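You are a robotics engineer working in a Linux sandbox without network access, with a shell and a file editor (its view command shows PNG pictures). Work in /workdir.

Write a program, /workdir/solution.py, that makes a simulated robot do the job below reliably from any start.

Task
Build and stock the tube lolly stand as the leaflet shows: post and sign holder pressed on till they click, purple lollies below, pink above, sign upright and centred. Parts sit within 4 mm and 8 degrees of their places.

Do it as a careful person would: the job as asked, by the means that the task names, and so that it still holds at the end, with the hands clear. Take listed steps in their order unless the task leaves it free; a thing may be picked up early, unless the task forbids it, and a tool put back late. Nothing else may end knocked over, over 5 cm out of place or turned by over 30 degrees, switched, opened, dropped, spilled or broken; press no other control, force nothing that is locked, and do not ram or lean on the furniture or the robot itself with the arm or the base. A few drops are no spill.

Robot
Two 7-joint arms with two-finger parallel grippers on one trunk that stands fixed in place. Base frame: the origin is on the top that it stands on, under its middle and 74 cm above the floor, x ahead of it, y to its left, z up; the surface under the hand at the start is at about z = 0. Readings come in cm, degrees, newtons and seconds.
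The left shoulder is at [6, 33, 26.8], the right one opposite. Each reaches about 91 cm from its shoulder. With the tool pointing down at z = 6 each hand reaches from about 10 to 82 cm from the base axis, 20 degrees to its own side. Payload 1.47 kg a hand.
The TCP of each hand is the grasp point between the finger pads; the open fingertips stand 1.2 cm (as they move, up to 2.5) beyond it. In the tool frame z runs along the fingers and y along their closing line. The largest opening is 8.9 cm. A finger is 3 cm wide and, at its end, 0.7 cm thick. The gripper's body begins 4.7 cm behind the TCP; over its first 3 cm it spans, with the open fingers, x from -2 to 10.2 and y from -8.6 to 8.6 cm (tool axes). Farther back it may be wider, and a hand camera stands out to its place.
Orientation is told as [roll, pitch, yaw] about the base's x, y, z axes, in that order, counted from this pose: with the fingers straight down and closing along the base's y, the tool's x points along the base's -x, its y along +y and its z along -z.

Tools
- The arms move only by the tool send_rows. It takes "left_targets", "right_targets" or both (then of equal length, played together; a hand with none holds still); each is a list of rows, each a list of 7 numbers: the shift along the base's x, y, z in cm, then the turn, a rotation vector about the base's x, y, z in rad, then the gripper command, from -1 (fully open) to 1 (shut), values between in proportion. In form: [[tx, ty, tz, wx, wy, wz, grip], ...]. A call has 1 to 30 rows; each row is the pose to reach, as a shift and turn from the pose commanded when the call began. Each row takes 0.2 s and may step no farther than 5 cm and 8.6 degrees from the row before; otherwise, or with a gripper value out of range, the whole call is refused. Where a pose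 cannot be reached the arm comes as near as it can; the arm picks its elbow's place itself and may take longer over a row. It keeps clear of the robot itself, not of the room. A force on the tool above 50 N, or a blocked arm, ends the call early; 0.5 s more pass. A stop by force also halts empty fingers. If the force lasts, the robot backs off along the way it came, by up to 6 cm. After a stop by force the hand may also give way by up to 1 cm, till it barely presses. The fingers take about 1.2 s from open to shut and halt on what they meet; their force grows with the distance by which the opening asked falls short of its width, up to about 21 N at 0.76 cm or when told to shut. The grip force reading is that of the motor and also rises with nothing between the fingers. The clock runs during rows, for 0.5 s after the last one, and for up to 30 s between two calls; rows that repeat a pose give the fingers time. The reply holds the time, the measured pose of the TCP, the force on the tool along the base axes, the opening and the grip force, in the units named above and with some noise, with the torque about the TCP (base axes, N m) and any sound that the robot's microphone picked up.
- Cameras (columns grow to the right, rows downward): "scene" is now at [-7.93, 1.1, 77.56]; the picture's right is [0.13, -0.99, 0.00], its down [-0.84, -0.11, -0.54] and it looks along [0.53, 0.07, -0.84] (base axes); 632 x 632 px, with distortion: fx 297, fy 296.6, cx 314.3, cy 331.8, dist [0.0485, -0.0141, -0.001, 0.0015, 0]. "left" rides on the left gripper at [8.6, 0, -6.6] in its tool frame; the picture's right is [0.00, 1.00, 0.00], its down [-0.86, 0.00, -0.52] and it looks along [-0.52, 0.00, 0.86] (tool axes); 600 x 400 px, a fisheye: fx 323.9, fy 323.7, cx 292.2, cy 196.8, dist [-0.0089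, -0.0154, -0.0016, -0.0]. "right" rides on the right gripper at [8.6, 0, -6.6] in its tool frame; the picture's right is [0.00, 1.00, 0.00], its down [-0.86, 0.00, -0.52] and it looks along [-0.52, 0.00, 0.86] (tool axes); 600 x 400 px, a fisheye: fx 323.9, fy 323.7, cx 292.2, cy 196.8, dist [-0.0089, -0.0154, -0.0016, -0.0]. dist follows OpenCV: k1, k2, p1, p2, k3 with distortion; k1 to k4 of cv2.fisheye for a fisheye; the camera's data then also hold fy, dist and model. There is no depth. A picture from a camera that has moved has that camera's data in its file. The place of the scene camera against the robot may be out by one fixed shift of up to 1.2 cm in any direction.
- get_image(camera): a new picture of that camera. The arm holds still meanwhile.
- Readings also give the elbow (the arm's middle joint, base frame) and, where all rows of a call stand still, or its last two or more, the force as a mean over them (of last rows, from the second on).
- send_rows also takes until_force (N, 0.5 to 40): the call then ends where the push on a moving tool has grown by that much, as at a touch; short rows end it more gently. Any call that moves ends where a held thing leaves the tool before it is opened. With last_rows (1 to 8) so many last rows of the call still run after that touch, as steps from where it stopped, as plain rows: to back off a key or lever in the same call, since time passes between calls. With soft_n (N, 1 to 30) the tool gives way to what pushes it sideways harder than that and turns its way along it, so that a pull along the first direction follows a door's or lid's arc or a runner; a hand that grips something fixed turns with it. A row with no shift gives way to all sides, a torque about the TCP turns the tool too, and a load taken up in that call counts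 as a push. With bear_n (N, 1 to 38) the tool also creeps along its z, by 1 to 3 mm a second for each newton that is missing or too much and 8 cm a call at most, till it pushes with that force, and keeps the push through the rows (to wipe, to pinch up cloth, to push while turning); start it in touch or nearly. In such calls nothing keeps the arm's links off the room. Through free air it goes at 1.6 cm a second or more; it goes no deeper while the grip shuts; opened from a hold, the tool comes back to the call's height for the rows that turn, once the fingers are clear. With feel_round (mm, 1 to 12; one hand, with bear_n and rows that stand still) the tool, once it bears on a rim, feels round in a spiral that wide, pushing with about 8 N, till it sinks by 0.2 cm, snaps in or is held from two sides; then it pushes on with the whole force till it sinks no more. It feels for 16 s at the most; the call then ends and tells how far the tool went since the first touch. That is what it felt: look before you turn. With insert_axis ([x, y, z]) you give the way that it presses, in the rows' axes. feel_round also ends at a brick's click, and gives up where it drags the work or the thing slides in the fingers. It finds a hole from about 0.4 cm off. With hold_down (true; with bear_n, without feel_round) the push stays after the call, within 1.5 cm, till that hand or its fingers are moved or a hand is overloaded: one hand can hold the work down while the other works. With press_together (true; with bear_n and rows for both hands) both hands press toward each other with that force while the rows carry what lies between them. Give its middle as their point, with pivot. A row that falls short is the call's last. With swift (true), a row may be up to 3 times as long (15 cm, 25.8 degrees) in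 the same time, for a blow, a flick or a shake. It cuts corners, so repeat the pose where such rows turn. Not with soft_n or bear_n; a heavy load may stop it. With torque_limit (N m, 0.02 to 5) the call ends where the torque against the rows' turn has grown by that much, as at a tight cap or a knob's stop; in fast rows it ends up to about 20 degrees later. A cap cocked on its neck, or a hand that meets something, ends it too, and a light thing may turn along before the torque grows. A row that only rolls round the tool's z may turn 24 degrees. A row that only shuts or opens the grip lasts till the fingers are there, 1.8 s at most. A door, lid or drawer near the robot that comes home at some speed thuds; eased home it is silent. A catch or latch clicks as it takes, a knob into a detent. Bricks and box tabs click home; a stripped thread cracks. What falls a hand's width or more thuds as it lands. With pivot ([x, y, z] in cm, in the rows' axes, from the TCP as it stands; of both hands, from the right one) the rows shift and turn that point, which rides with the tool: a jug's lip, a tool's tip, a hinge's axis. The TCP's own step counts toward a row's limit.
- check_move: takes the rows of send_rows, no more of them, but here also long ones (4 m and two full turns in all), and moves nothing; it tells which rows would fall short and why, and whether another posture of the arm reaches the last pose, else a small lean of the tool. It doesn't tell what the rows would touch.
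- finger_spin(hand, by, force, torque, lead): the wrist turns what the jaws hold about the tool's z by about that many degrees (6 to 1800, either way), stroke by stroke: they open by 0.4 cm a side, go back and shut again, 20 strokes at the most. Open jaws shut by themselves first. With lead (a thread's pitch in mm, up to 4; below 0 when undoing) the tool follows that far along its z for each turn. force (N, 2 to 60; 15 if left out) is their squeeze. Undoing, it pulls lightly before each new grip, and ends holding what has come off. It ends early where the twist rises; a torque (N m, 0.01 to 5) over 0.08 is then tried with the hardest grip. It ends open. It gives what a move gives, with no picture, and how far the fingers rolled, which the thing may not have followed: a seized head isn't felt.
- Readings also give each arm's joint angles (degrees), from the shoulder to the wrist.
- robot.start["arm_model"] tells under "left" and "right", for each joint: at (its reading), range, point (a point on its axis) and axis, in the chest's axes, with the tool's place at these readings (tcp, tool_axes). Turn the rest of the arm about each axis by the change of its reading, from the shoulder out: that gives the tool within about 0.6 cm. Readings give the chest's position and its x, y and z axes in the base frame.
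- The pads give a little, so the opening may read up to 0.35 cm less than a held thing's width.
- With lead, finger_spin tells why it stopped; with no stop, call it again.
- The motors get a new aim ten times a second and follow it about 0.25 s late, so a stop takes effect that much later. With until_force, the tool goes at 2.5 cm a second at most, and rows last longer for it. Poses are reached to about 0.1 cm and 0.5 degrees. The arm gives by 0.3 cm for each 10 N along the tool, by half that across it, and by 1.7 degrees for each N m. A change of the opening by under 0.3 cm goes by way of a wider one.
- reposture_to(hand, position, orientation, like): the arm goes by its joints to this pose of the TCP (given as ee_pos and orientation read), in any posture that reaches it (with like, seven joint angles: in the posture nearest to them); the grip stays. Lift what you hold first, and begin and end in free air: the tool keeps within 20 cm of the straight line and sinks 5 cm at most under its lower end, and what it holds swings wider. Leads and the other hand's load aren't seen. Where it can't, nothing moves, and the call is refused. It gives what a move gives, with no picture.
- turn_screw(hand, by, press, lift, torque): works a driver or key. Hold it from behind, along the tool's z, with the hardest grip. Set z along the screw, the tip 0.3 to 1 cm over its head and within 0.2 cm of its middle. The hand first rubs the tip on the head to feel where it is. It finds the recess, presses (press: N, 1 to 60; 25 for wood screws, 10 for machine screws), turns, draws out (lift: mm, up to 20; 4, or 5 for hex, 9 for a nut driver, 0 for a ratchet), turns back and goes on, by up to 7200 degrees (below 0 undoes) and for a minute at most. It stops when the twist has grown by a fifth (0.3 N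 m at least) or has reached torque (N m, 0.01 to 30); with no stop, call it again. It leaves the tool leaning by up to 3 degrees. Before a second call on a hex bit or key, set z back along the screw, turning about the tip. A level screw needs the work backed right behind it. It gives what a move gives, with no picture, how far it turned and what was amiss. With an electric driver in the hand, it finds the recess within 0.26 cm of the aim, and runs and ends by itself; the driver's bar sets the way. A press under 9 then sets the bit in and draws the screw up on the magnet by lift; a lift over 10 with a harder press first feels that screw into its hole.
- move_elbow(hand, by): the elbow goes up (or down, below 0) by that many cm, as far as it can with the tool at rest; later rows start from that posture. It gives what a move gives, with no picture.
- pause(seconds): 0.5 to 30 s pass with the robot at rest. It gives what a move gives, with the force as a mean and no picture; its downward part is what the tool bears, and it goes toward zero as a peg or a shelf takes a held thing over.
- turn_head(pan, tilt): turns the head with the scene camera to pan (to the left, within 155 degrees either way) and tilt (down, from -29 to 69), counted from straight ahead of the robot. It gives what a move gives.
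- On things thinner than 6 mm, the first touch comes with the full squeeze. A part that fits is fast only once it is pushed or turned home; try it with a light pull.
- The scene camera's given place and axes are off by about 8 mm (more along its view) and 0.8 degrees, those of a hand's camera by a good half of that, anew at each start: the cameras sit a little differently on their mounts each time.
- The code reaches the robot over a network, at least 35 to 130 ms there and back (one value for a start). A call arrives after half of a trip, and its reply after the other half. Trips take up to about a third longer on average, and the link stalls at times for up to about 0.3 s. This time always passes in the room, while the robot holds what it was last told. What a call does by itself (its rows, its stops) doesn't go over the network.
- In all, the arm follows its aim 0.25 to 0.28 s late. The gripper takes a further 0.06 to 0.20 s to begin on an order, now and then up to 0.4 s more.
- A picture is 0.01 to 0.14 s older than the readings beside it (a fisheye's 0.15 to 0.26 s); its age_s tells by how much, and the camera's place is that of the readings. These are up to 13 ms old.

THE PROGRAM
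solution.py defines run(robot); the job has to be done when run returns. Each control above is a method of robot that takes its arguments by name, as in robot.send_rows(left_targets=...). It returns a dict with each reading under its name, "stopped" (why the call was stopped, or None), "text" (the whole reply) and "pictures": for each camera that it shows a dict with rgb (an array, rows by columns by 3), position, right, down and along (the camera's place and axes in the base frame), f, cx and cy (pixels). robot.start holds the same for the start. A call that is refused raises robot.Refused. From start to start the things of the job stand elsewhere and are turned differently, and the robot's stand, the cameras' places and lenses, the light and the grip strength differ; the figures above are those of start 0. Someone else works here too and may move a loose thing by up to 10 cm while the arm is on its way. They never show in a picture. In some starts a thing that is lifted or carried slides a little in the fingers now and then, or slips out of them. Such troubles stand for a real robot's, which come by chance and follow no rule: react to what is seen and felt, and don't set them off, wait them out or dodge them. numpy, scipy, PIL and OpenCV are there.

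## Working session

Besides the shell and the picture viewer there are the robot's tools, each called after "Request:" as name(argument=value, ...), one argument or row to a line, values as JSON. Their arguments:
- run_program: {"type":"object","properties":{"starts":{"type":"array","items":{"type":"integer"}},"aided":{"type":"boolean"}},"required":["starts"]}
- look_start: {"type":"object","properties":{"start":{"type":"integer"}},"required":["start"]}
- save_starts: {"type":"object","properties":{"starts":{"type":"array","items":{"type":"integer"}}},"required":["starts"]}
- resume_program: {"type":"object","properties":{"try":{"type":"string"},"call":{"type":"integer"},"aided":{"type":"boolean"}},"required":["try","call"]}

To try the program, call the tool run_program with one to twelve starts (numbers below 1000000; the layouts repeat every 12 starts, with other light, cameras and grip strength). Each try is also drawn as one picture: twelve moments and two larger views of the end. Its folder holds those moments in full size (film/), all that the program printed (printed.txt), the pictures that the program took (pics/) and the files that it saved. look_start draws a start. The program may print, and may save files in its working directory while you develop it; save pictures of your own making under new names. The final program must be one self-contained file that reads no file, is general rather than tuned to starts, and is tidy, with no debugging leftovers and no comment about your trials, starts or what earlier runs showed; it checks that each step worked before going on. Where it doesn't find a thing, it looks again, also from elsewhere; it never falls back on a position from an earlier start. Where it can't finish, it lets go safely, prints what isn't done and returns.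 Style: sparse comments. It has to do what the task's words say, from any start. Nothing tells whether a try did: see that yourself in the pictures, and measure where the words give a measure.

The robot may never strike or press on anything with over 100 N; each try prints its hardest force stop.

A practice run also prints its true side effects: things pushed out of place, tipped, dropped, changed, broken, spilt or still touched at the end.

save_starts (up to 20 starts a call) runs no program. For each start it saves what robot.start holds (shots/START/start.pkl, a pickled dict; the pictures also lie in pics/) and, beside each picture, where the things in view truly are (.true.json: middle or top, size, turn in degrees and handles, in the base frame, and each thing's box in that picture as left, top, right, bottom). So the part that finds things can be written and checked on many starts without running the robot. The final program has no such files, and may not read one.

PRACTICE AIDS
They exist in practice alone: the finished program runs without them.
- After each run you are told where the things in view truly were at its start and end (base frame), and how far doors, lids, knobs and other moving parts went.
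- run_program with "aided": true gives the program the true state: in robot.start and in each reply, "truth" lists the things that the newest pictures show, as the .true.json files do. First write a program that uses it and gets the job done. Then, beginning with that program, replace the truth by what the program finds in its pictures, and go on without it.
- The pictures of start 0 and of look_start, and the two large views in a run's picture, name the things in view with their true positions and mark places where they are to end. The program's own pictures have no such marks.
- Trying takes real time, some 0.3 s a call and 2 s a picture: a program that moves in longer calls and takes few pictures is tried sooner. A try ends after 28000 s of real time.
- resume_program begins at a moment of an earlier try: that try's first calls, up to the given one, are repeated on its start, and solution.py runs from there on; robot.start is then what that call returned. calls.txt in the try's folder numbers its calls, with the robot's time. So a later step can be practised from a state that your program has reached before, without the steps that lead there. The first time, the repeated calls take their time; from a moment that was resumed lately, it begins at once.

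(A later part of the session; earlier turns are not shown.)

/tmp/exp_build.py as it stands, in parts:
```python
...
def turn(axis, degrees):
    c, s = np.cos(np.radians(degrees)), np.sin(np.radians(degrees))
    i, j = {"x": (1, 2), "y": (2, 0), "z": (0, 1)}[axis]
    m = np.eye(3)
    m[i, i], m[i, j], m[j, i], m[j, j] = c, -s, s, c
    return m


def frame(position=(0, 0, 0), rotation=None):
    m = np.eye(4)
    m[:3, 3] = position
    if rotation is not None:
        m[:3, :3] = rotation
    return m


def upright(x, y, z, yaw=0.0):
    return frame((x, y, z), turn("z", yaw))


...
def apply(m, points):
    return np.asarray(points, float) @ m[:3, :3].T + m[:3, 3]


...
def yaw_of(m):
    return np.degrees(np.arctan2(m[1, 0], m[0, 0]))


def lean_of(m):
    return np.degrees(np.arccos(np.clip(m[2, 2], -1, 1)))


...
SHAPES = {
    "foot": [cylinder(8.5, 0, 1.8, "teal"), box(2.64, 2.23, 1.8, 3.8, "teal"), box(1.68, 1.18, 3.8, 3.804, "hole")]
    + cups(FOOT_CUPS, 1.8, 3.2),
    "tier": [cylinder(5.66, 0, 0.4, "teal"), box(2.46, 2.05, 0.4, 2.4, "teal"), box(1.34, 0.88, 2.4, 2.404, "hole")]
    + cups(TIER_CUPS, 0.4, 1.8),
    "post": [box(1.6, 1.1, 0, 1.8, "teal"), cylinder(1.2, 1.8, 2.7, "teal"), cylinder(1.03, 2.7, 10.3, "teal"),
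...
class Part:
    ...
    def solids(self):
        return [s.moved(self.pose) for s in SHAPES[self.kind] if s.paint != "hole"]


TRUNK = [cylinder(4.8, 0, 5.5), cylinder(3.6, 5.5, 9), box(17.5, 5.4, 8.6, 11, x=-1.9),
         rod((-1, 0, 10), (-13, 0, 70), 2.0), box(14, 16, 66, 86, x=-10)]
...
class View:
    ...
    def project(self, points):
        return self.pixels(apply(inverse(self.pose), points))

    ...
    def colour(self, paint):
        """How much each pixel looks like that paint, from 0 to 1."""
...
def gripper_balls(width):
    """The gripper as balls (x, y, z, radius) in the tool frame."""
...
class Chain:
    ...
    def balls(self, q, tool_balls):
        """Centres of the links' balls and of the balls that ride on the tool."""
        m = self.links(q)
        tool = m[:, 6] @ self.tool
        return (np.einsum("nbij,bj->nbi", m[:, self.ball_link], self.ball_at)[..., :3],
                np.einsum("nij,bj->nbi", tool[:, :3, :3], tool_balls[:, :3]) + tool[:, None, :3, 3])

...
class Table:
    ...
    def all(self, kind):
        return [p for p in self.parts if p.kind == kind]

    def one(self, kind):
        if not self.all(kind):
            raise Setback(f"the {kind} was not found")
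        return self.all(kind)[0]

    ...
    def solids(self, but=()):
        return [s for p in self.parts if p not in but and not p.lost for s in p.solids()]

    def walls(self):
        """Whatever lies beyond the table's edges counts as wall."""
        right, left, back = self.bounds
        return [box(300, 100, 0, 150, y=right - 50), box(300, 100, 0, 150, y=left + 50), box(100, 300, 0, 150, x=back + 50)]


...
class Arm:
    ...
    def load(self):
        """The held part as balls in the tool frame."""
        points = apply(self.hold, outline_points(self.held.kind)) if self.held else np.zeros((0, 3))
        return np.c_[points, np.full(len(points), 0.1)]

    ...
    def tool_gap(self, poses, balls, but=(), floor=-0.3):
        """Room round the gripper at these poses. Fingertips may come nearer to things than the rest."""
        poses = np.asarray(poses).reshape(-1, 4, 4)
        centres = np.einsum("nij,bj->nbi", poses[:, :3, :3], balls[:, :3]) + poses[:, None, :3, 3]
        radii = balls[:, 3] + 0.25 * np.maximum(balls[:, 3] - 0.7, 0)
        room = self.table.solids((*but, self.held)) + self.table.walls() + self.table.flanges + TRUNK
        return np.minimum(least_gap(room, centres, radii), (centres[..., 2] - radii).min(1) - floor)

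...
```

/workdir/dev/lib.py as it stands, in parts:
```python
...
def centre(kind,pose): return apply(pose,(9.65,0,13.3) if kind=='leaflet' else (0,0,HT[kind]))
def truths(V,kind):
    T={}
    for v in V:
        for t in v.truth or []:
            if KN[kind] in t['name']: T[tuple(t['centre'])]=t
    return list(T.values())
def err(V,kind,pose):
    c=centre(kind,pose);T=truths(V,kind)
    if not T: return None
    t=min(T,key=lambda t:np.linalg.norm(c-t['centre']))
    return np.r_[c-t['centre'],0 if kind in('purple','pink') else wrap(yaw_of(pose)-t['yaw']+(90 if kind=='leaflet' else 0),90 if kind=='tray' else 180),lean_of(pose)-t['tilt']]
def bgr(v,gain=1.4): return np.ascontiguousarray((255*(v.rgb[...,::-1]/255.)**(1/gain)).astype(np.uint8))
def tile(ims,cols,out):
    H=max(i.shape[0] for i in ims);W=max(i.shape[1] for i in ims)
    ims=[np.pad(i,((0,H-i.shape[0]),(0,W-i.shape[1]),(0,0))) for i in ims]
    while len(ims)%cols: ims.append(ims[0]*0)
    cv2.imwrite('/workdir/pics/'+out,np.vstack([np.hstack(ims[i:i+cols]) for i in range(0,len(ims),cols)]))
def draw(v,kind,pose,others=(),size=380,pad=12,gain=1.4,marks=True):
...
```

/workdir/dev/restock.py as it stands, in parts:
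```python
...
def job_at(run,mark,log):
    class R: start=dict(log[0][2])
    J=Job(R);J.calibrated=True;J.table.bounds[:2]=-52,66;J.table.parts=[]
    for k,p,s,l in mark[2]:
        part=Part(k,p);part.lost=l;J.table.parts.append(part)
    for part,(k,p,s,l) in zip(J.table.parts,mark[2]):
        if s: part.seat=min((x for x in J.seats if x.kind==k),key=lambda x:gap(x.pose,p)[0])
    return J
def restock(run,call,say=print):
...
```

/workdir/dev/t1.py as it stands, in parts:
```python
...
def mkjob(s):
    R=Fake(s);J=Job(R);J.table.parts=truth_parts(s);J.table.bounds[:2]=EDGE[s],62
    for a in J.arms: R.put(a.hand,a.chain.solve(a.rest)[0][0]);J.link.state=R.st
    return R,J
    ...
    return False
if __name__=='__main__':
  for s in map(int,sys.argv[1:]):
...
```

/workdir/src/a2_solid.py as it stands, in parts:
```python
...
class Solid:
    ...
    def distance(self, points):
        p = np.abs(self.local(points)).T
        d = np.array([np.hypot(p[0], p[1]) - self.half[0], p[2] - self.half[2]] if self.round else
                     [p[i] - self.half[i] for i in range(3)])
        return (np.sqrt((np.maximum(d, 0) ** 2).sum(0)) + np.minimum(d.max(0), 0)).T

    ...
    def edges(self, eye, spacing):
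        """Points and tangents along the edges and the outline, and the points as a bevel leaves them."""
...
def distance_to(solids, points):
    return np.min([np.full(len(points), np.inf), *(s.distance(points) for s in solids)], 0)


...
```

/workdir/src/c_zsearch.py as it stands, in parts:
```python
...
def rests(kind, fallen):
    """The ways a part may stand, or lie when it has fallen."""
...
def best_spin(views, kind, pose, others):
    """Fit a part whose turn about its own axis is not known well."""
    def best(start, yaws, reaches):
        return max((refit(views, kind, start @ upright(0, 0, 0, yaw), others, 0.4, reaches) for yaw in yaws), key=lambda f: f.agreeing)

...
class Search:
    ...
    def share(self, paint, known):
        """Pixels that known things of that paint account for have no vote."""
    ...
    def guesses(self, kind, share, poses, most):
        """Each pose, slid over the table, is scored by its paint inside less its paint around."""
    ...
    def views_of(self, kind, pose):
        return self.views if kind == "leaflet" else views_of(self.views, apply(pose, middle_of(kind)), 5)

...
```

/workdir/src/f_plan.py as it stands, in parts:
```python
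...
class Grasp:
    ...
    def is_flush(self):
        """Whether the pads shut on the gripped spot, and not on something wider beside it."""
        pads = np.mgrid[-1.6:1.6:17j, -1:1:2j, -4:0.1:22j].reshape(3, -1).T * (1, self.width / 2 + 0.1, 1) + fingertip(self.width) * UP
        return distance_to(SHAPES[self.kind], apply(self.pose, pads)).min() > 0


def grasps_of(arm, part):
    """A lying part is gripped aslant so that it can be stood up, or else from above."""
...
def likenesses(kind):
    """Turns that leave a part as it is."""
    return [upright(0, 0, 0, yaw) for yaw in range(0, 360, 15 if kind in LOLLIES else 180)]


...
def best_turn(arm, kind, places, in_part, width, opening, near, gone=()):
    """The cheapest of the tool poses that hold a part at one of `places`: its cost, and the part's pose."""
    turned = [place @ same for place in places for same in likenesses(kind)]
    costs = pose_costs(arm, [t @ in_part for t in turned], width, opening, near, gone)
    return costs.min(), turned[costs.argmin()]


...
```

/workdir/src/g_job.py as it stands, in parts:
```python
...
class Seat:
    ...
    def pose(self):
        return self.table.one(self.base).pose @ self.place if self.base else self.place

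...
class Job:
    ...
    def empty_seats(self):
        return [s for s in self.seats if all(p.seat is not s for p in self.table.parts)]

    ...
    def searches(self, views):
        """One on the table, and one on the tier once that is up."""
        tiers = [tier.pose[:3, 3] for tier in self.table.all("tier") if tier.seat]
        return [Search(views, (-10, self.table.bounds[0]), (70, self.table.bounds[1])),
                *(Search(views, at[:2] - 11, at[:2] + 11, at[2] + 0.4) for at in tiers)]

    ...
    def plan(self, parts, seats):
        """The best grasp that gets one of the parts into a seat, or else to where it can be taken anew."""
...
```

```bash
cd /workdir && cat > /tmp/t9.py <<'E'
exec(open('/workdir/dev/restock.py').read().split("if __name__")[0])
J,V=restock('040_start88',1166)
print([ (t['centre'],t['yaw'],t['tilt']) for t in truths(V,'sign')],[ (t['centre'],t['yaw'],t['tilt']) for t in truths(V,'rest')])
c=np.array(truths(V,'sign')[0]['centre'])
W=views_of(V,c,6);ims=[]
for v in W:
    u=v.project(c);M=np.array([[2.2,0,200-2.2*u[0]],[0,2.2,200-2.2*u[1]]]);ims.append(cv2.warpAffine(bgr(v),M,(400,400),flags=cv2.INTER_CUBIC))
tile(ims,3,'a.png')
E
python3 /tmp/t9.py
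```

```text
== 040_start88 1166 17 views 12s missing ['sign'] empty 2
    pink  [ 20.12 -10.09   1.18] lean 91 [ 0.08 -0.05  0.03  0.    0.73]
[([25.2, -12.7, 5.1], -104.0, 8)] [([24.7, -12.5, 1.0], -104.0, 0)]
```

View /workdir/pics/a.png

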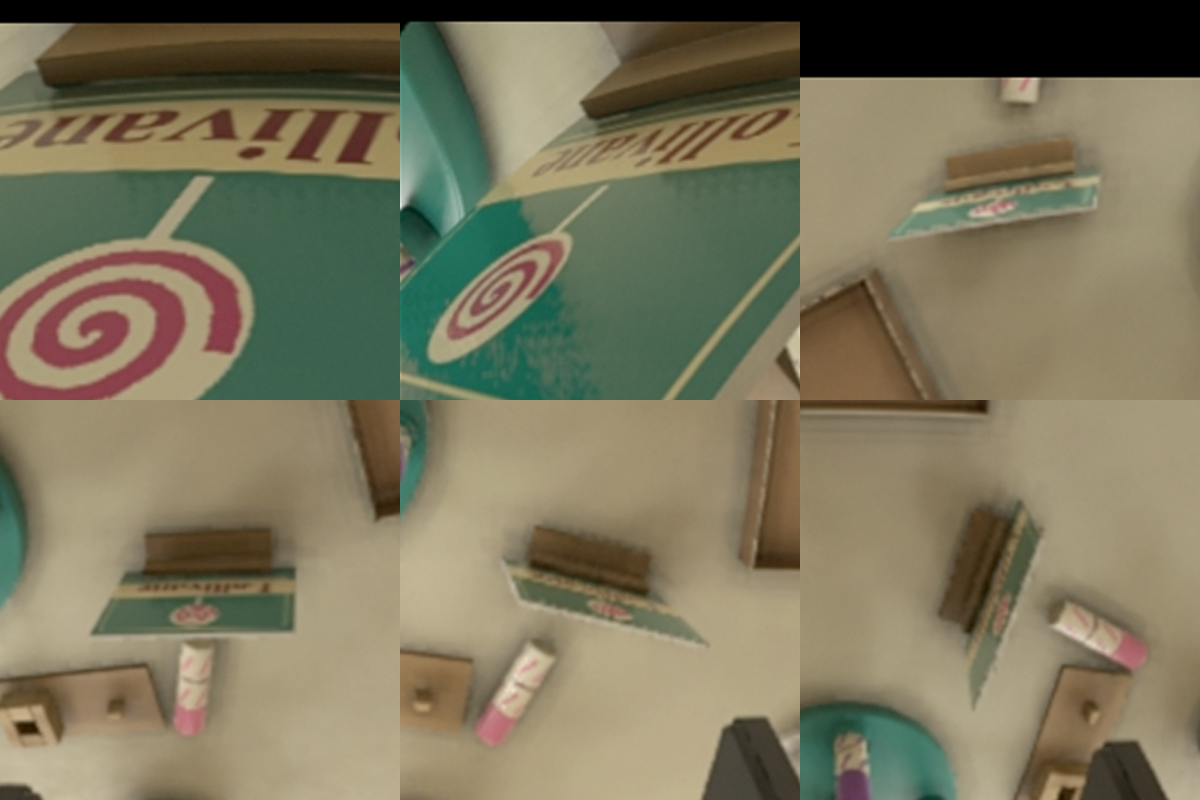

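```bash
cd /workdir && cat > /tmp/t9.py <<'E'
exec(open('/workdir/dev/restock.py').read().split("if __name__")[0])
J,V=restock('040_start88',1054)
S=J.searches(V)[0];known=J.table.solids();share=S.share('teal',known)
for fallen in (0,1):
    for sc,p in S.guesses('sign',share,rests('sign',fallen),8):
        W=S.views_of('sign',p);f=best_spin(W,'sign',p,known)
        print(fallen,'%.2f'%sc,p[:3,3],'%.0f %.0f'%(yaw_of(p),lean_of(p)),'->','%.2f'%f.support,np.array(f.each),f.count,f.pose[:3,3],'%.0f'%lean_of(f.pose),err(V,'sign',f.pose))
for l in (-8,8):
    p=upright(24.7,-12.5,.6,-104)@frame(rotation=turn('x',l));W=S.views_of('sign',p);f=best_spin(W,'sign',p,known)
    print('%.2f'%f.support,np.array(f.each),f.count,f.pose[:3,3],'%.0f'%lean_of(f.pose),err(V,'sign',f.pose))
print([(p.kind,p.pose[:3,3]) for p in J.table.parts if p.kind in('rest','sign')])
E
python3 /tmp/t9.py
```

```text
== 040_start88 1054 15 views 11s missing ['sign'] empty 4
    pink  [ 37.93 -10.28   1.19] lean 91 [-0.06  0.02  0.04  0.    0.79]
    pink  [51.98 66.6   0.  ] lean 0 [ 15.08  63.7  -13.     0.     0.  ]
0 0.14 [ 25.86 -12.9    0.6 ] 84 0 -> 0.16 [0.1  0.22 0.34 0.09 0.07] 648 [ 25.78 -12.9    0.6 ] 0 [ 0.58 -0.2   0.   -0.19 -8.  ]
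0 0.11 [26.44 -8.92  0.6 ] 96 0 -> 0.03 [0.01 0.12 0.04 0.   0.  ] 659 [26.5  -8.15  0.6 ] 0 [ 1.3   4.55  0.   19.13 -8.  ]
0 0.10 [20.81 65.21  0.6 ] 150 0 -> 0.11 [0.   0.09 0.06 0.24 0.12] 452 [20.34 66.77  0.6 ] 0 [-4.86 79.47  0.   64.74 -8.  ]
1 0.16 [27.22 67.41  3.35] -74 90 -> 0.16 [0.08 0.03 0.5  0.27 0.13] 462 [26.82 68.7   5.38] 105 [-2.3  79.54 -0.9  29.36 97.18]
1 0.16 [27.44 65.66  3.35] -82 90 -> 0.07 [0.   0.02 0.25 0.04 0.18] 600 [26.5  65.98  5.58] 101 [-3.03 77.82 -0.42 14.21 93.48]
1 0.15 [ 23.68 -14.     0.2 ] 72 12 -> 0.22 [0.11 0.33 0.37 0.12 0.08] 555 [ 24.47 -13.18   0.71] 8 [-0.14 -0.62  0.06 -0.17 -0.25]
1 0.15 [26.14 -9.37  4.71] -26 90 -> 0.10 [0.23 0.07 0.   0.1  0.14] 383 [26.35 -9.31  7.86] 113 [ -0.93  -0.18   0.99  40.31 105.21]
1 0.14 [25.03 64.22  0.2 ] -120 35 -> 0.07 [0.01 0.   0.16 0.11 0.05] 816 [24.97 64.21  0.38] 41 [ -2.48  78.83  -1.32 -30.01  33.08]
1 0.14 [25.49 68.78  3.35] -58 90 -> 0.11 [0.01 0.02 0.14 0.47 0.27] 676 [25.51 69.29  4.03] 97 [-3.44 79.56 -1.63 43.03 89.17]
1 0.14 [ 23.77 -16.77   5.58] 162 90 -> 0.16 [0.1  0.25 0.23 0.08 0.09] 532 [ 23.97 -17.4    5.57] 91 [ -0.17  -0.33   0.42 -83.81  82.73]
1 0.13 [18.13 60.75  3.35] 146 90 -> 0.08 [0.02 0.   0.2  0.25 0.21] 654 [18.83 61.45  3.94] 95 [-3.9  77.89 -1.53 73.84 86.72]
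0.29 [0.16 0.41 0.51 0.11 0.1 ] 550 [ 24.64 -12.59   0.72] 8 [ 0.02 -0.04  0.08 -0.25 -0.35]
0.14 [0.57 0.26 0.04 0.03 0.  ] 854 [ 25.4  -12.65   0.69] 5 [-0.19  0.17  0.07 -0.09 -2.87]
[('rest', array([ 24.62, -12.58,   0.  ]))]
```

```bash
cd /workdir && cat >> /tmp/t9.py <<'E'
p=upright(24.7,-12.5,.6,-104)@frame(rotation=turn('x',-8));W=S.views_of('sign',p);f=best_spin(W,'sign',p,known)
ims=[draw(v,'sign',f.pose,known,300) for v in W]
for v in W:
    r=v.rgb;v.rgb=np.dstack([v.colour('teal')*255]*3).astype(np.uint8);ims.append(draw(v,'sign',f.pose,known,300,marks=False));v.rgb=r
tile(ims,5,'a.png')
E
python3 /tmp/t9.py >/dev/null
```

```text
(no output)
```

View /workdir/pics/a.png

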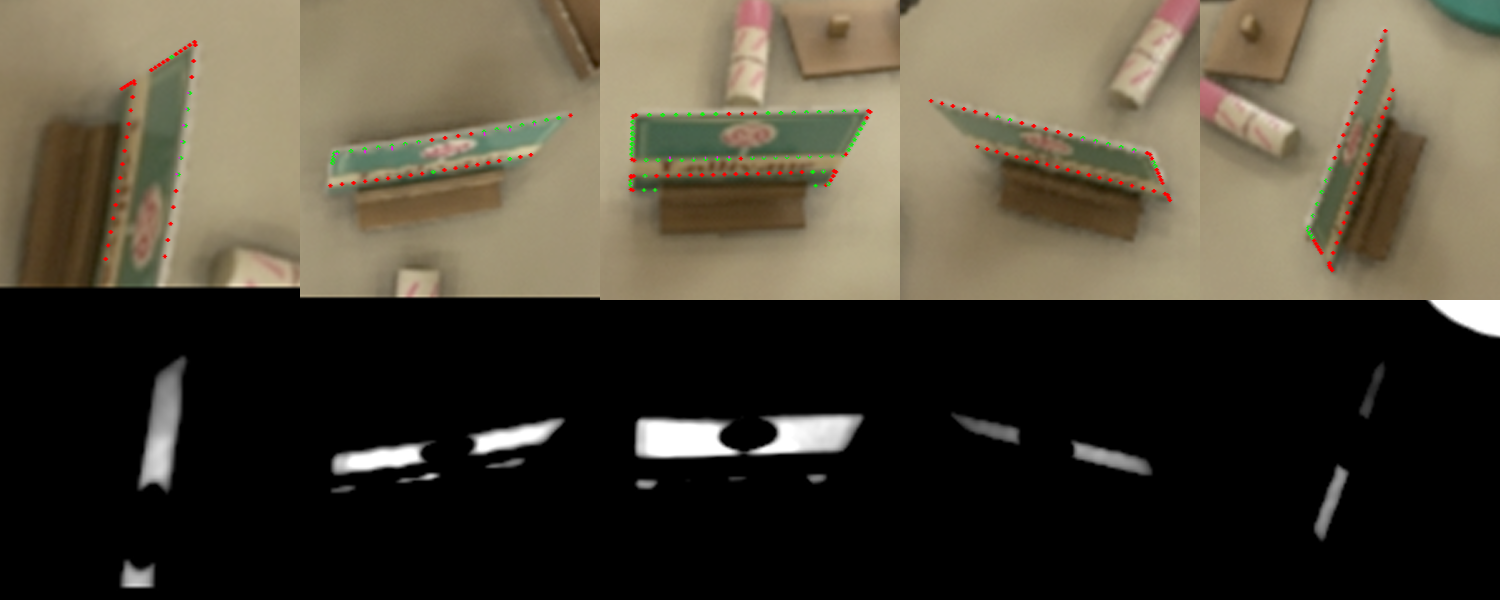

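```bash
cd /workdir && cat > /tmp/t10.py <<'E'
import pickle,re,numpy as np
np.set_printoptions(precision=0,suppress=True)
for run in '017_start1 020_start19 020_start20 024_start38 030_start48 030_start57 030_start59 038_start79 038_start80 039_start79'.split():
    log=pickle.load(open('/workdir/runs/%s/log.pkl'%run,'rb'));L=open('/workdir/runs/%s/dev.txt'%run).read().split('\n')
    for i,l in enumerate(L):
        if 'slipped' in l:
            c=int(l.split()[0]);pk=[x for x in L[:i] if 'PICK' in x][-1];h=pk.split()[3];c0=int(pk.split()[0])
            j=next(j for j in range(c,c0,-1) if isinstance(log[j][2],dict) and log[j][2].get(h+'_width',0)>0.3 and log[j][2].get(h+'_grip_force',0)>5 and not log[j][2].get('stopped'))
            k=next(k for k in range(c0,c) if isinstance(log[k][2],dict) and log[k][2].get(h+'_grip_force',0)>10)
            nxt=[x for x in L[i:] if 'PICK' in x and pk.split()[2] in x and 'lean 0 ' not in x][:1]
            print(run,pk.split()[2],'from',np.array(log[k][2][h+'_ee_pos']),'last held',np.array(log[j][2][h+'_ee_pos']),log[j+1][0],np.array(log[j+1][2][h+'_ee_pos']),'t %.1f'%(log[j+1][2]['clock']-log[k][2]['clock']),nxt and nxt[0][10:75])
E
python3 /tmp/t10.py
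```

```text
017_start1 tier from [34. 23.  4.] last held [34. 23.  7.] send_rows [34. 23. 15.] t 4.9 []
020_start19 purple from [32. 54.  8.] last held [40. 11. 21.] send_rows [40. 11. 16.] t 15.3 []
020_start20 purple from [52. 38.  8.] last held [52. 38. 19.] reposture_to [33. -6. 21.] t 10.7 purple left [50.22 14.98  1.08] lean 90 cost 5.1 pitch 60
024_start38 purple from [53. 31.  8.] last held [53. 31.  8.] send_rows [53. 31. 11.] t 4.8 []
030_start48 purple from [47. 28.  8.] last held [47. 28. 19.] reposture_to [43. -5. 21.] t 7.1 purple left [49.28 10.25  1.21] lean 91 cost 6.0 pitch 90
030_start57 pink from [20. -4.  8.] last held [20. -4. 11.] send_rows [20. -4. 19.] t 5.2 pink right [20.83 -1.42  1.54] lean 93 cost 7.1 pitch 90
030_start57 pink from [23.  7.  4.] last held [24. 15. 16.] reposture_to [34. 12. 27.] t 9.3 pink left [50.89 38.56  1.48] lean 93 cost 9.5 pitch 60
030_start59 holder from [ 13. -10.   8.] last held [ 13. -10.  12.] send_rows [ 13. -10.  20.] t 4.8 holder left [15.33 -5.84  0.9 ] lean 91 cost 10.8 pitch 120
038_start79 purple from [11. 24.  8.] last held [47.  6. 10.] send_rows [47.  6. 10.] t 17.4 []
038_start80 pink from [ 33. -23.   8.] last held [ 33. -23.   8.] send_rows [ 33. -23.  11.] t 3.5 []
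039_start79 holder from [25.  8.  3.] last held [25.  8.  7.] send_rows [25.  8. 15.] t 5.9 holder left [20.11  9.83  0.86] lean 91 cost 10.8 pitch 90
```

```bash
cd /workdir && cat > /tmp/t8.py <<'E'
exec(open('/workdir/dev/restock.py').read().split("if __name__")[0])
run,call='040_start89',330
marks=pickle.load(open('/workdir/runs/%s/marks.pkl'%run,'rb'));log=pickle.load(open('/workdir/runs/%s/log.pkl'%run,'rb'))
m=[m for m in marks if m[1]=='stock' and m[0]<=call][-1];J=job_at(run,m,log)
loose=[p for p in J.table.all('purple') if not p.seat];seats=[s for s in J.empty_seats() if s.kind=='purple'];part=loose[0]
a=J.arms[0];best=[]
for g in grasps_of(a,part):
    P=[part.pose@l@g.pose for l in likenesses('purple')];balls=gripper_balls(g.opening)
    ok=np.array([(p[2, 2] < -0.2 and (apply(p, balls[:, :3])[:, 2] - 1.25 * balls[:, 3]).min() > -0.05) for p in P])
    G=np.where(ok,a.tool_gap(P,balls,[part],-8),-9);i=G.argmax()
    lim=min(((s.distance(apply(P[i],balls[:,:3]))-balls[:,3]).min(),p.kind,balls[(s.distance(apply(P[i],balls[:,:3]))-balls[:,3]).argmin()].round(1).tolist()) for p in J.table.parts if p is not part for s in p.solids())
    best.append((G[i],g.width,g.is_flush(),P[i][:3,3],P[i][:3,2],P[i][:3,0],lim))
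for b in sorted(best,key=lambda b:-b[0])[:8]: print(*b)
import cProfile,pstats
cProfile.run('J.plan(loose,seats)','/tmp/prof');pstats.Stats('/tmp/prof').sort_stats('cumtime').print_stats(14)
E
python3 /tmp/t8.py | cut -c1-200
```

```text
-0.27122539103103505 2.12 True [47.35 10.08  3.43] [-0.02 -0.52 -0.85] [ 0.04  0.85 -0.52] (np.float64(-0.27122539103103505), 'foot', [0.0, -2.2, 2.1, 0.4])
-0.27122539103103505 2.12 True [47.35 10.08  3.43] [-0.02 -0.52 -0.85] [-0.04 -0.85  0.52] (np.float64(-0.27122539103103505), 'foot', [0.0, 2.2, 2.1, 0.4])
-0.4734758769507724 2.12 True [47.34  9.9   3.13] [-0.02 -0.52 -0.85] [-0.04 -0.85  0.52] (np.float64(-0.4734758769507724), 'foot', [0.6, 2.2, 2.1, 0.4])
-0.47347587695077265 2.12 True [47.34  9.9   3.13] [-0.02 -0.52 -0.85] [ 0.04  0.85 -0.52] (np.float64(-0.47347587695077287), 'foot', [-0.6, -2.2, 2.1, 0.4])
-0.6307127672070424 2.12 True [46.93  1.05  3.6 ] [ 0.03  0.69 -0.73] [0.03 0.73 0.69] (np.float64(-0.6307127672070424), 'foot', [-1.2, -2.2, 2.1, 0.4])
-0.6307127672070424 2.12 True [46.93  1.05  3.6 ] [ 0.03  0.69 -0.73] [-0.03 -0.73 -0.69] (np.float64(-0.6307127672070424), 'foot', [1.2, 2.2, 2.1, 0.4])
-0.646662298234017 2.12 True [46.88 -0.14  3.35] [ 0.04  0.85 -0.52] [0.02 0.52 0.85] (np.float64(-0.584162298234017), 'leaflet', [-0.0, 6.1, -4.9, 1.0])
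-0.7440484169824965 2.12 True [46.98  1.96  3.66] [ 0.02  0.47 -0.88] [0.04 0.88 0.48] (np.float64(-0.7440484169824965), 'foot', [-1.2, -2.2, 2.1, 0.4])
Tue Dec 22 08:16:35 2026    /tmp/prof

         15715911 function calls (15715903 primitive calls) in 53.103 seconds

   Ordered by: cumulative time
   List reduced from 240 to 14 due to restriction <14>

   ncalls  tottime  percall  cumtime  percall filename:lineno(function)
        1    0.000    0.000   53.103   53.103 {built-in method builtins.exec}
        1    0.000    0.000   53.103   53.103 <string>:1(<module>)
        1    0.000    0.000   53.103   53.103 /workdir/src/g_job.py:244(plan)
       23    0.036    0.002   53.055    2.307 /workdir/src/f_plan.py:97(plan_grasp)
     3407    0.324    0.000   51.545    0.015 /workdir/src/f_plan.py:90(best_turn)
        1    0.001    0.001   51.083   51.083 /workdir/src/g_job.py:276(spare_seats)
     3407    0.884    0.000   49.642    0.015 /workdir/src/f_plan.py:58(pose_costs)
     9165    9.545    0.001   27.820    0.003 /workdir/src/e_arm.py:44(least_gap)
     4569    0.210    0.000   25.576    0.006 /workdir/src/e_arm.py:123(tool_gap)
      919    2.406    0.003   12.414    0.014 /workdir/src/d_motion.py:88(solve)
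   396399    6.322    0.000   11.370    0.000 /workdir/src/a2_solid.py:41(distance)
  1351602    7.370    0.000    7.370    0.000 {method 'reduce' of 'numpy.ufunc' objects}
   794692    0.613    0.000    6.563    0.000 {method 'max' of 'numpy.ndarray' objects}
      919    0.301    0.000    6.063    0.007 /workdir/src/e_arm.py:131(link_gap)
```

```bash
cd /workdir && cat > dev/mc.py <<'E'
"""python3 dev/mc.py kind seed n layouts...: lying parts rolled against things; is there a grasp?"""
exec(open('/workdir/dev/t1.py').read().split("if __name__")[0])
def scene(s,kind,rng):
    R,J=mkjob(s);order=[x.kind for x in J.seats];idx=[i for i,k in enumerate(order) if k==kind];upto=rng.choice(idx)
    for seat in J.seats[:upto]:
        p=[p for p in J.table.all(seat.kind) if not p.seat][0];p.pose,p.seat=seat.pose,seat
    part=[p for p in J.table.all(kind) if not p.seat][0];return R,J,part
def dense(kind): return np.vstack([s.edges(np.array(e),0.4)[0] for s in SHAPES[kind] for e in ([40.,3,5],[3,40.,5],[30,30.,5],[-30,30.,5])])
def settle(J,part,rng):
    S=J.table.solids([part])+J.table.walls()+J.table.flanges+TRUNK;r={'post':1.25,'holder':.8}.get(part.kind,1.07);L={'post':14.65,'holder':7.8}.get(part.kind,8)
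    pts=dense(part.kind);a,b=part.pose[:2,3],J.table.one('foot').pose[:2,3]
    def pose(c,yaw): return upright(*c,r,yaw)@frame(rotation=turn('y',90)@turn('z',90))@frame((0,0,-L/2))
    def room(c,yaw): return distance_to(S,apply(pose(c,yaw),pts)).min()
    while True:
        c=a+rng.uniform(0,1)*(b-a)+rng.normal(0,5,2);yaw=rng.uniform(0,360)
        if room(c,yaw)>0.1 and 3<c[0]<60 and all(np.abs(t.pose[:2,3]-c).max()>6 for t in J.table.all('tray')): break
    for i in range(int(rng.uniform(0,40) if part.kind!='holder' else 0)*3):
        moves=[(c+.33*(turn('z',yaw)[:2,1]),yaw)]+[(c+.15*turn('z',yaw)[:2,1],yaw+k) for k in (-3,3)]
        m=next((m for m in moves if room(*m)>0),None)
        if m is None or m[0][0]<2: break
        c,yaw=m
    return pose(c,yaw),room(c,yaw)
def any_grasp(J,part):
    for g in sorted((g for arm in J.arms for g in grasps_of(arm,part) if g.is_flush()),key=lambda g:g.cost):
        c,src=best_turn(g.arm,part.kind,[part.pose],g.pose,g.width,g.opening,[part])
        if np.isfinite(c): return g,c
if __name__=='__main__':
    kind=sys.argv[1];rng=np.random.default_rng(int(sys.argv[2]));out=[];n=0
    for s in map(int,sys.argv[4:]):
        for i in range(int(sys.argv[3])):
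            R,J,part=scene(s,kind,rng);part.pose,room=settle(J,part,rng);g=any_grasp(J,part);n+=1
            if not g:
                near=sorted((distance_to(p.solids(),apply(part.pose,dense(kind))).min(),p.kind) for p in J.table.parts if p is not part)[:3]
                print(s,centre(kind,part.pose),'yaw %.0f'%np.degrees(np.arctan2(part.pose[1,2],part.pose[0,2])),['%s %.1f'%(k,d) for d,k in near],flush=True)
                out.append((s,[(p.kind,p.pose,J.seats.index(p.seat) if p.seat else None) for p in J.table.parts],J.table.parts.index(part)))
    print(len(out),'of',n);pickle.dump(out,open('/tmp/mc_%s_%s.pkl'%(kind,sys.argv[2]),'wb'))
E
export OMP_NUM_THREADS=1 OPENBLAS_NUM_THREADS=1; (timeout 560 python3 dev/mc.py purple 1 8 0 1 2 3 4 5 6 7 8 9 10 11 > /tmp/m1.txt 2>&1 &  timeout 560 python3 dev/mc.py pink 1 8 0 1 2 3 4 5 6 7 8 9 10 11 > /tmp/m2.txt 2>&1; wait); cat /tmp/m1.txt /tmp/m2.txt
```

```text
0 [37.58  5.5   1.07] yaw 179 ['foot 0.0', 'purple 1.2', 'tier 5.0']
0 [48.91  7.62  1.07] yaw -89 ['leaflet 0.1', 'foot 5.0', 'tier 8.3']
1 [34.37 60.64  1.07] yaw -1 ['tray 13.6', 'purple 22.0', 'leaflet 26.4']
1 [5.78 1.96 1.07] yaw 122 ['block 9.8', 'holder 13.6', 'post 14.5']
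1 [27.74 60.72  1.07] yaw -0 ['tray 13.8', 'purple 17.9', 'leaflet 29.7']
2 [45.7  22.35  1.07] yaw -90 ['leaflet 0.2', 'foot 3.7', 'purple 6.7']
2 [64.86 47.59  1.07] yaw -90 ['leaflet 23.1', 'tray 23.9', 'foot 35.1']
2 [10.66 26.41  1.07] yaw 41 ['tier 4.6', 'block 7.8', 'post 11.0']
3 [49.34 15.82  1.07] yaw -93 ['leaflet 0.1', 'foot 4.6', 'tray 5.9']
4 [43.42  3.43  1.07] yaw 79 ['foot 0.0', 'purple 1.1', 'leaflet 6.7']
4 [64.76 25.2   1.07] yaw -88 ['leaflet 12.5', 'tray 14.3', 'foot 24.9']
6 [22.57 11.25  1.07] yaw 110 ['block 0.0', 'holder 1.5', 'post 2.2']
6 [24.98 39.09  1.07] yaw -91 ['tray 0.0', 'tier 13.2', 'holder 15.6']
6 [48.34 19.09  1.07] yaw -92 ['leaflet 0.2', 'tier 5.8', 'foot 9.4']
6 [13.13 60.74  1.07] yaw -2 ['tray 16.4', 'tier 39.1', 'holder 40.4']
7 [ 2.29 55.73  1.07] yaw 77 ['tray 27.1', 'block 31.5', 'post 33.4']
7 [64.72 32.36  1.07] yaw -90 ['leaflet 10.6', 'tier 20.7', 'tray 21.0']
8 [52.37 60.73  1.07] yaw 1 ['tray 25.2', 'purple 44.3', 'leaflet 46.8']
8 [33.94  2.42  1.07] yaw -155 ['foot 0.1', 'purple 1.5', 'block 7.3']
8 [50.23  5.72  1.07] yaw -101 ['leaflet 0.2', 'foot 3.4', 'purple 6.6']
8 [41.06 33.2   1.07] yaw 91 ['tray 0.0', 'purple 13.9', 'leaflet 19.0']
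9 [20.51 22.24  1.07] yaw 151 ['tier 0.0', 'purple 1.6', 'tray 3.5']
9 [44.82 12.1   1.07] yaw -90 ['leaflet 0.0', 'foot 2.8', 'purple 5.1']
9 [14.03 31.77  1.07] yaw 77 ['tier 4.5', 'tray 5.1', 'purple 8.7']
9 [25.63 20.04  1.07] yaw -5 ['purple 0.0', 'tier 0.6', 'tray 5.6']
10 [50.81 17.76  1.07] yaw -89 ['leaflet 0.0', 'foot 7.3', 'tier 7.7']
10 [10.28 40.14  1.07] yaw 134 ['tray 12.3', 'holder 17.0', 'tier 22.8']
10 [64.65 31.88  1.07] yaw -90 ['leaflet 9.8', 'tier 22.5', 'tray 23.7']
11 [30.48 16.06  1.07] yaw -155 ['foot 0.0', 'purple 1.4', 'tier 7.7']
11 [37.98 30.11  1.07] yaw 25 ['tray 0.0', 'purple 0.3', 'purple 8.8']
11 [49.31 14.61  1.07] yaw -105 ['leaflet 0.2', 'foot 3.9', 'purple 4.9']
31 of 96
0 [ 34.97 -13.67   1.07] yaw -1 ['foot 0.0', 'purple 1.1', 'tray 3.3']
0 [ 40.74 -17.62   1.07] yaw 111 ['tray 0.0', 'foot 1.5', 'purple 3.3']
0 [ 31.34 -12.24   1.07] yaw -45 ['foot 0.0', 'tray 2.3', 'purple 2.3']
0 [ 24.87 -20.84   1.07] yaw -89 ['tray 0.1', 'pink 2.4', 'sign 3.2']
1 [35.93 -5.79  1.07] yaw 49 ['rest 0.0', 'foot 0.2', 'purple 1.8']
1 [ 64.59 -23.99   1.07] yaw -90 ['leaflet 18.5', 'tray 21.8', 'foot 29.8']
1 [ 11.93 -27.43   1.07] yaw 138 ['tray 10.6', 'sign 18.9', 'rest 20.0']
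2 [  2.24 -11.41   1.07] yaw 92 ['rest 16.4', 'block 17.9', 'sign 18.6']
2 [ 3.4  -4.92  1.07] yaw 46 ['block 11.9', 'pink 12.8', 'rest 12.8']
3 [64.68 -4.9   1.07] yaw -89 ['leaflet 11.8', 'foot 18.9', 'purple 19.8']
3 [35.28 -8.34  1.07] yaw -91 ['pink 0.0', 'foot 1.1', 'purple 1.9']
3 [ 60.57 -16.72   1.07] yaw -69 ['leaflet 7.9', 'pink 16.4', 'foot 19.8']
4 [25.98  0.57  1.07] yaw -66 ['foot 0.0', 'purple 1.7', 'block 3.4']
4 [51.01 -2.93  1.07] yaw -89 ['leaflet 0.1', 'foot 8.0', 'purple 9.3']
5 [ 15.99 -50.74   1.07] yaw 179 ['tray 18.9', 'sign 29.3', 'rest 30.8']
5 [62.17 -3.57  1.07] yaw -114 ['leaflet 7.9', 'foot 16.7', 'purple 18.5']
6 [33.58 -8.    1.07] yaw -8 ['foot 0.0', 'purple 1.3', 'purple 6.3']
6 [5.91 1.53 1.07] yaw 90 ['block 9.6', 'rest 10.2', 'sign 12.2']
7 [ 11.14 -26.75   1.07] yaw 134 ['tray 11.4', 'sign 20.7', 'rest 22.2']
7 [16.38  0.3   1.07] yaw 80 ['rest 0.0', 'sign 2.0', 'block 5.9']
7 [30.59  0.6   1.07] yaw -60 ['foot 0.0', 'purple 2.1', 'purple 4.6']
8 [ 50.49 -25.92   1.07] yaw -90 ['leaflet 0.1', 'tray 9.5', 'foot 10.6']
8 [ 41.18 -33.8    1.07] yaw 88 ['tray 0.1', 'leaflet 9.0', 'foot 15.6']
9 [ 13.52 -30.14   1.07] yaw 115 ['rest 7.9', 'sign 8.1', 'tray 9.5']
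9 [ 45.09 -11.24   1.07] yaw -90 ['leaflet 0.1', 'foot 6.2', 'purple 10.0']
9 [30.53 -6.06  1.07] yaw -11 ['foot 0.0', 'purple 1.2', 'purple 6.3']
9 [27.26 -4.47  1.07] yaw -26 ['foot 0.0', 'purple 1.9', 'purple 4.6']
10 [ 25.49 -14.78   1.07] yaw 97 ['rest 0.0', 'tray 0.4', 'sign 2.1']
10 [ 41.83 -21.91   1.07] yaw 92 ['tray 0.1', 'pink 3.8', 'pink 4.4']
11 [ 48.26 -13.04   1.07] yaw -95 ['leaflet 0.0', 'tray 5.8', 'foot 12.2']
30 of 96
```

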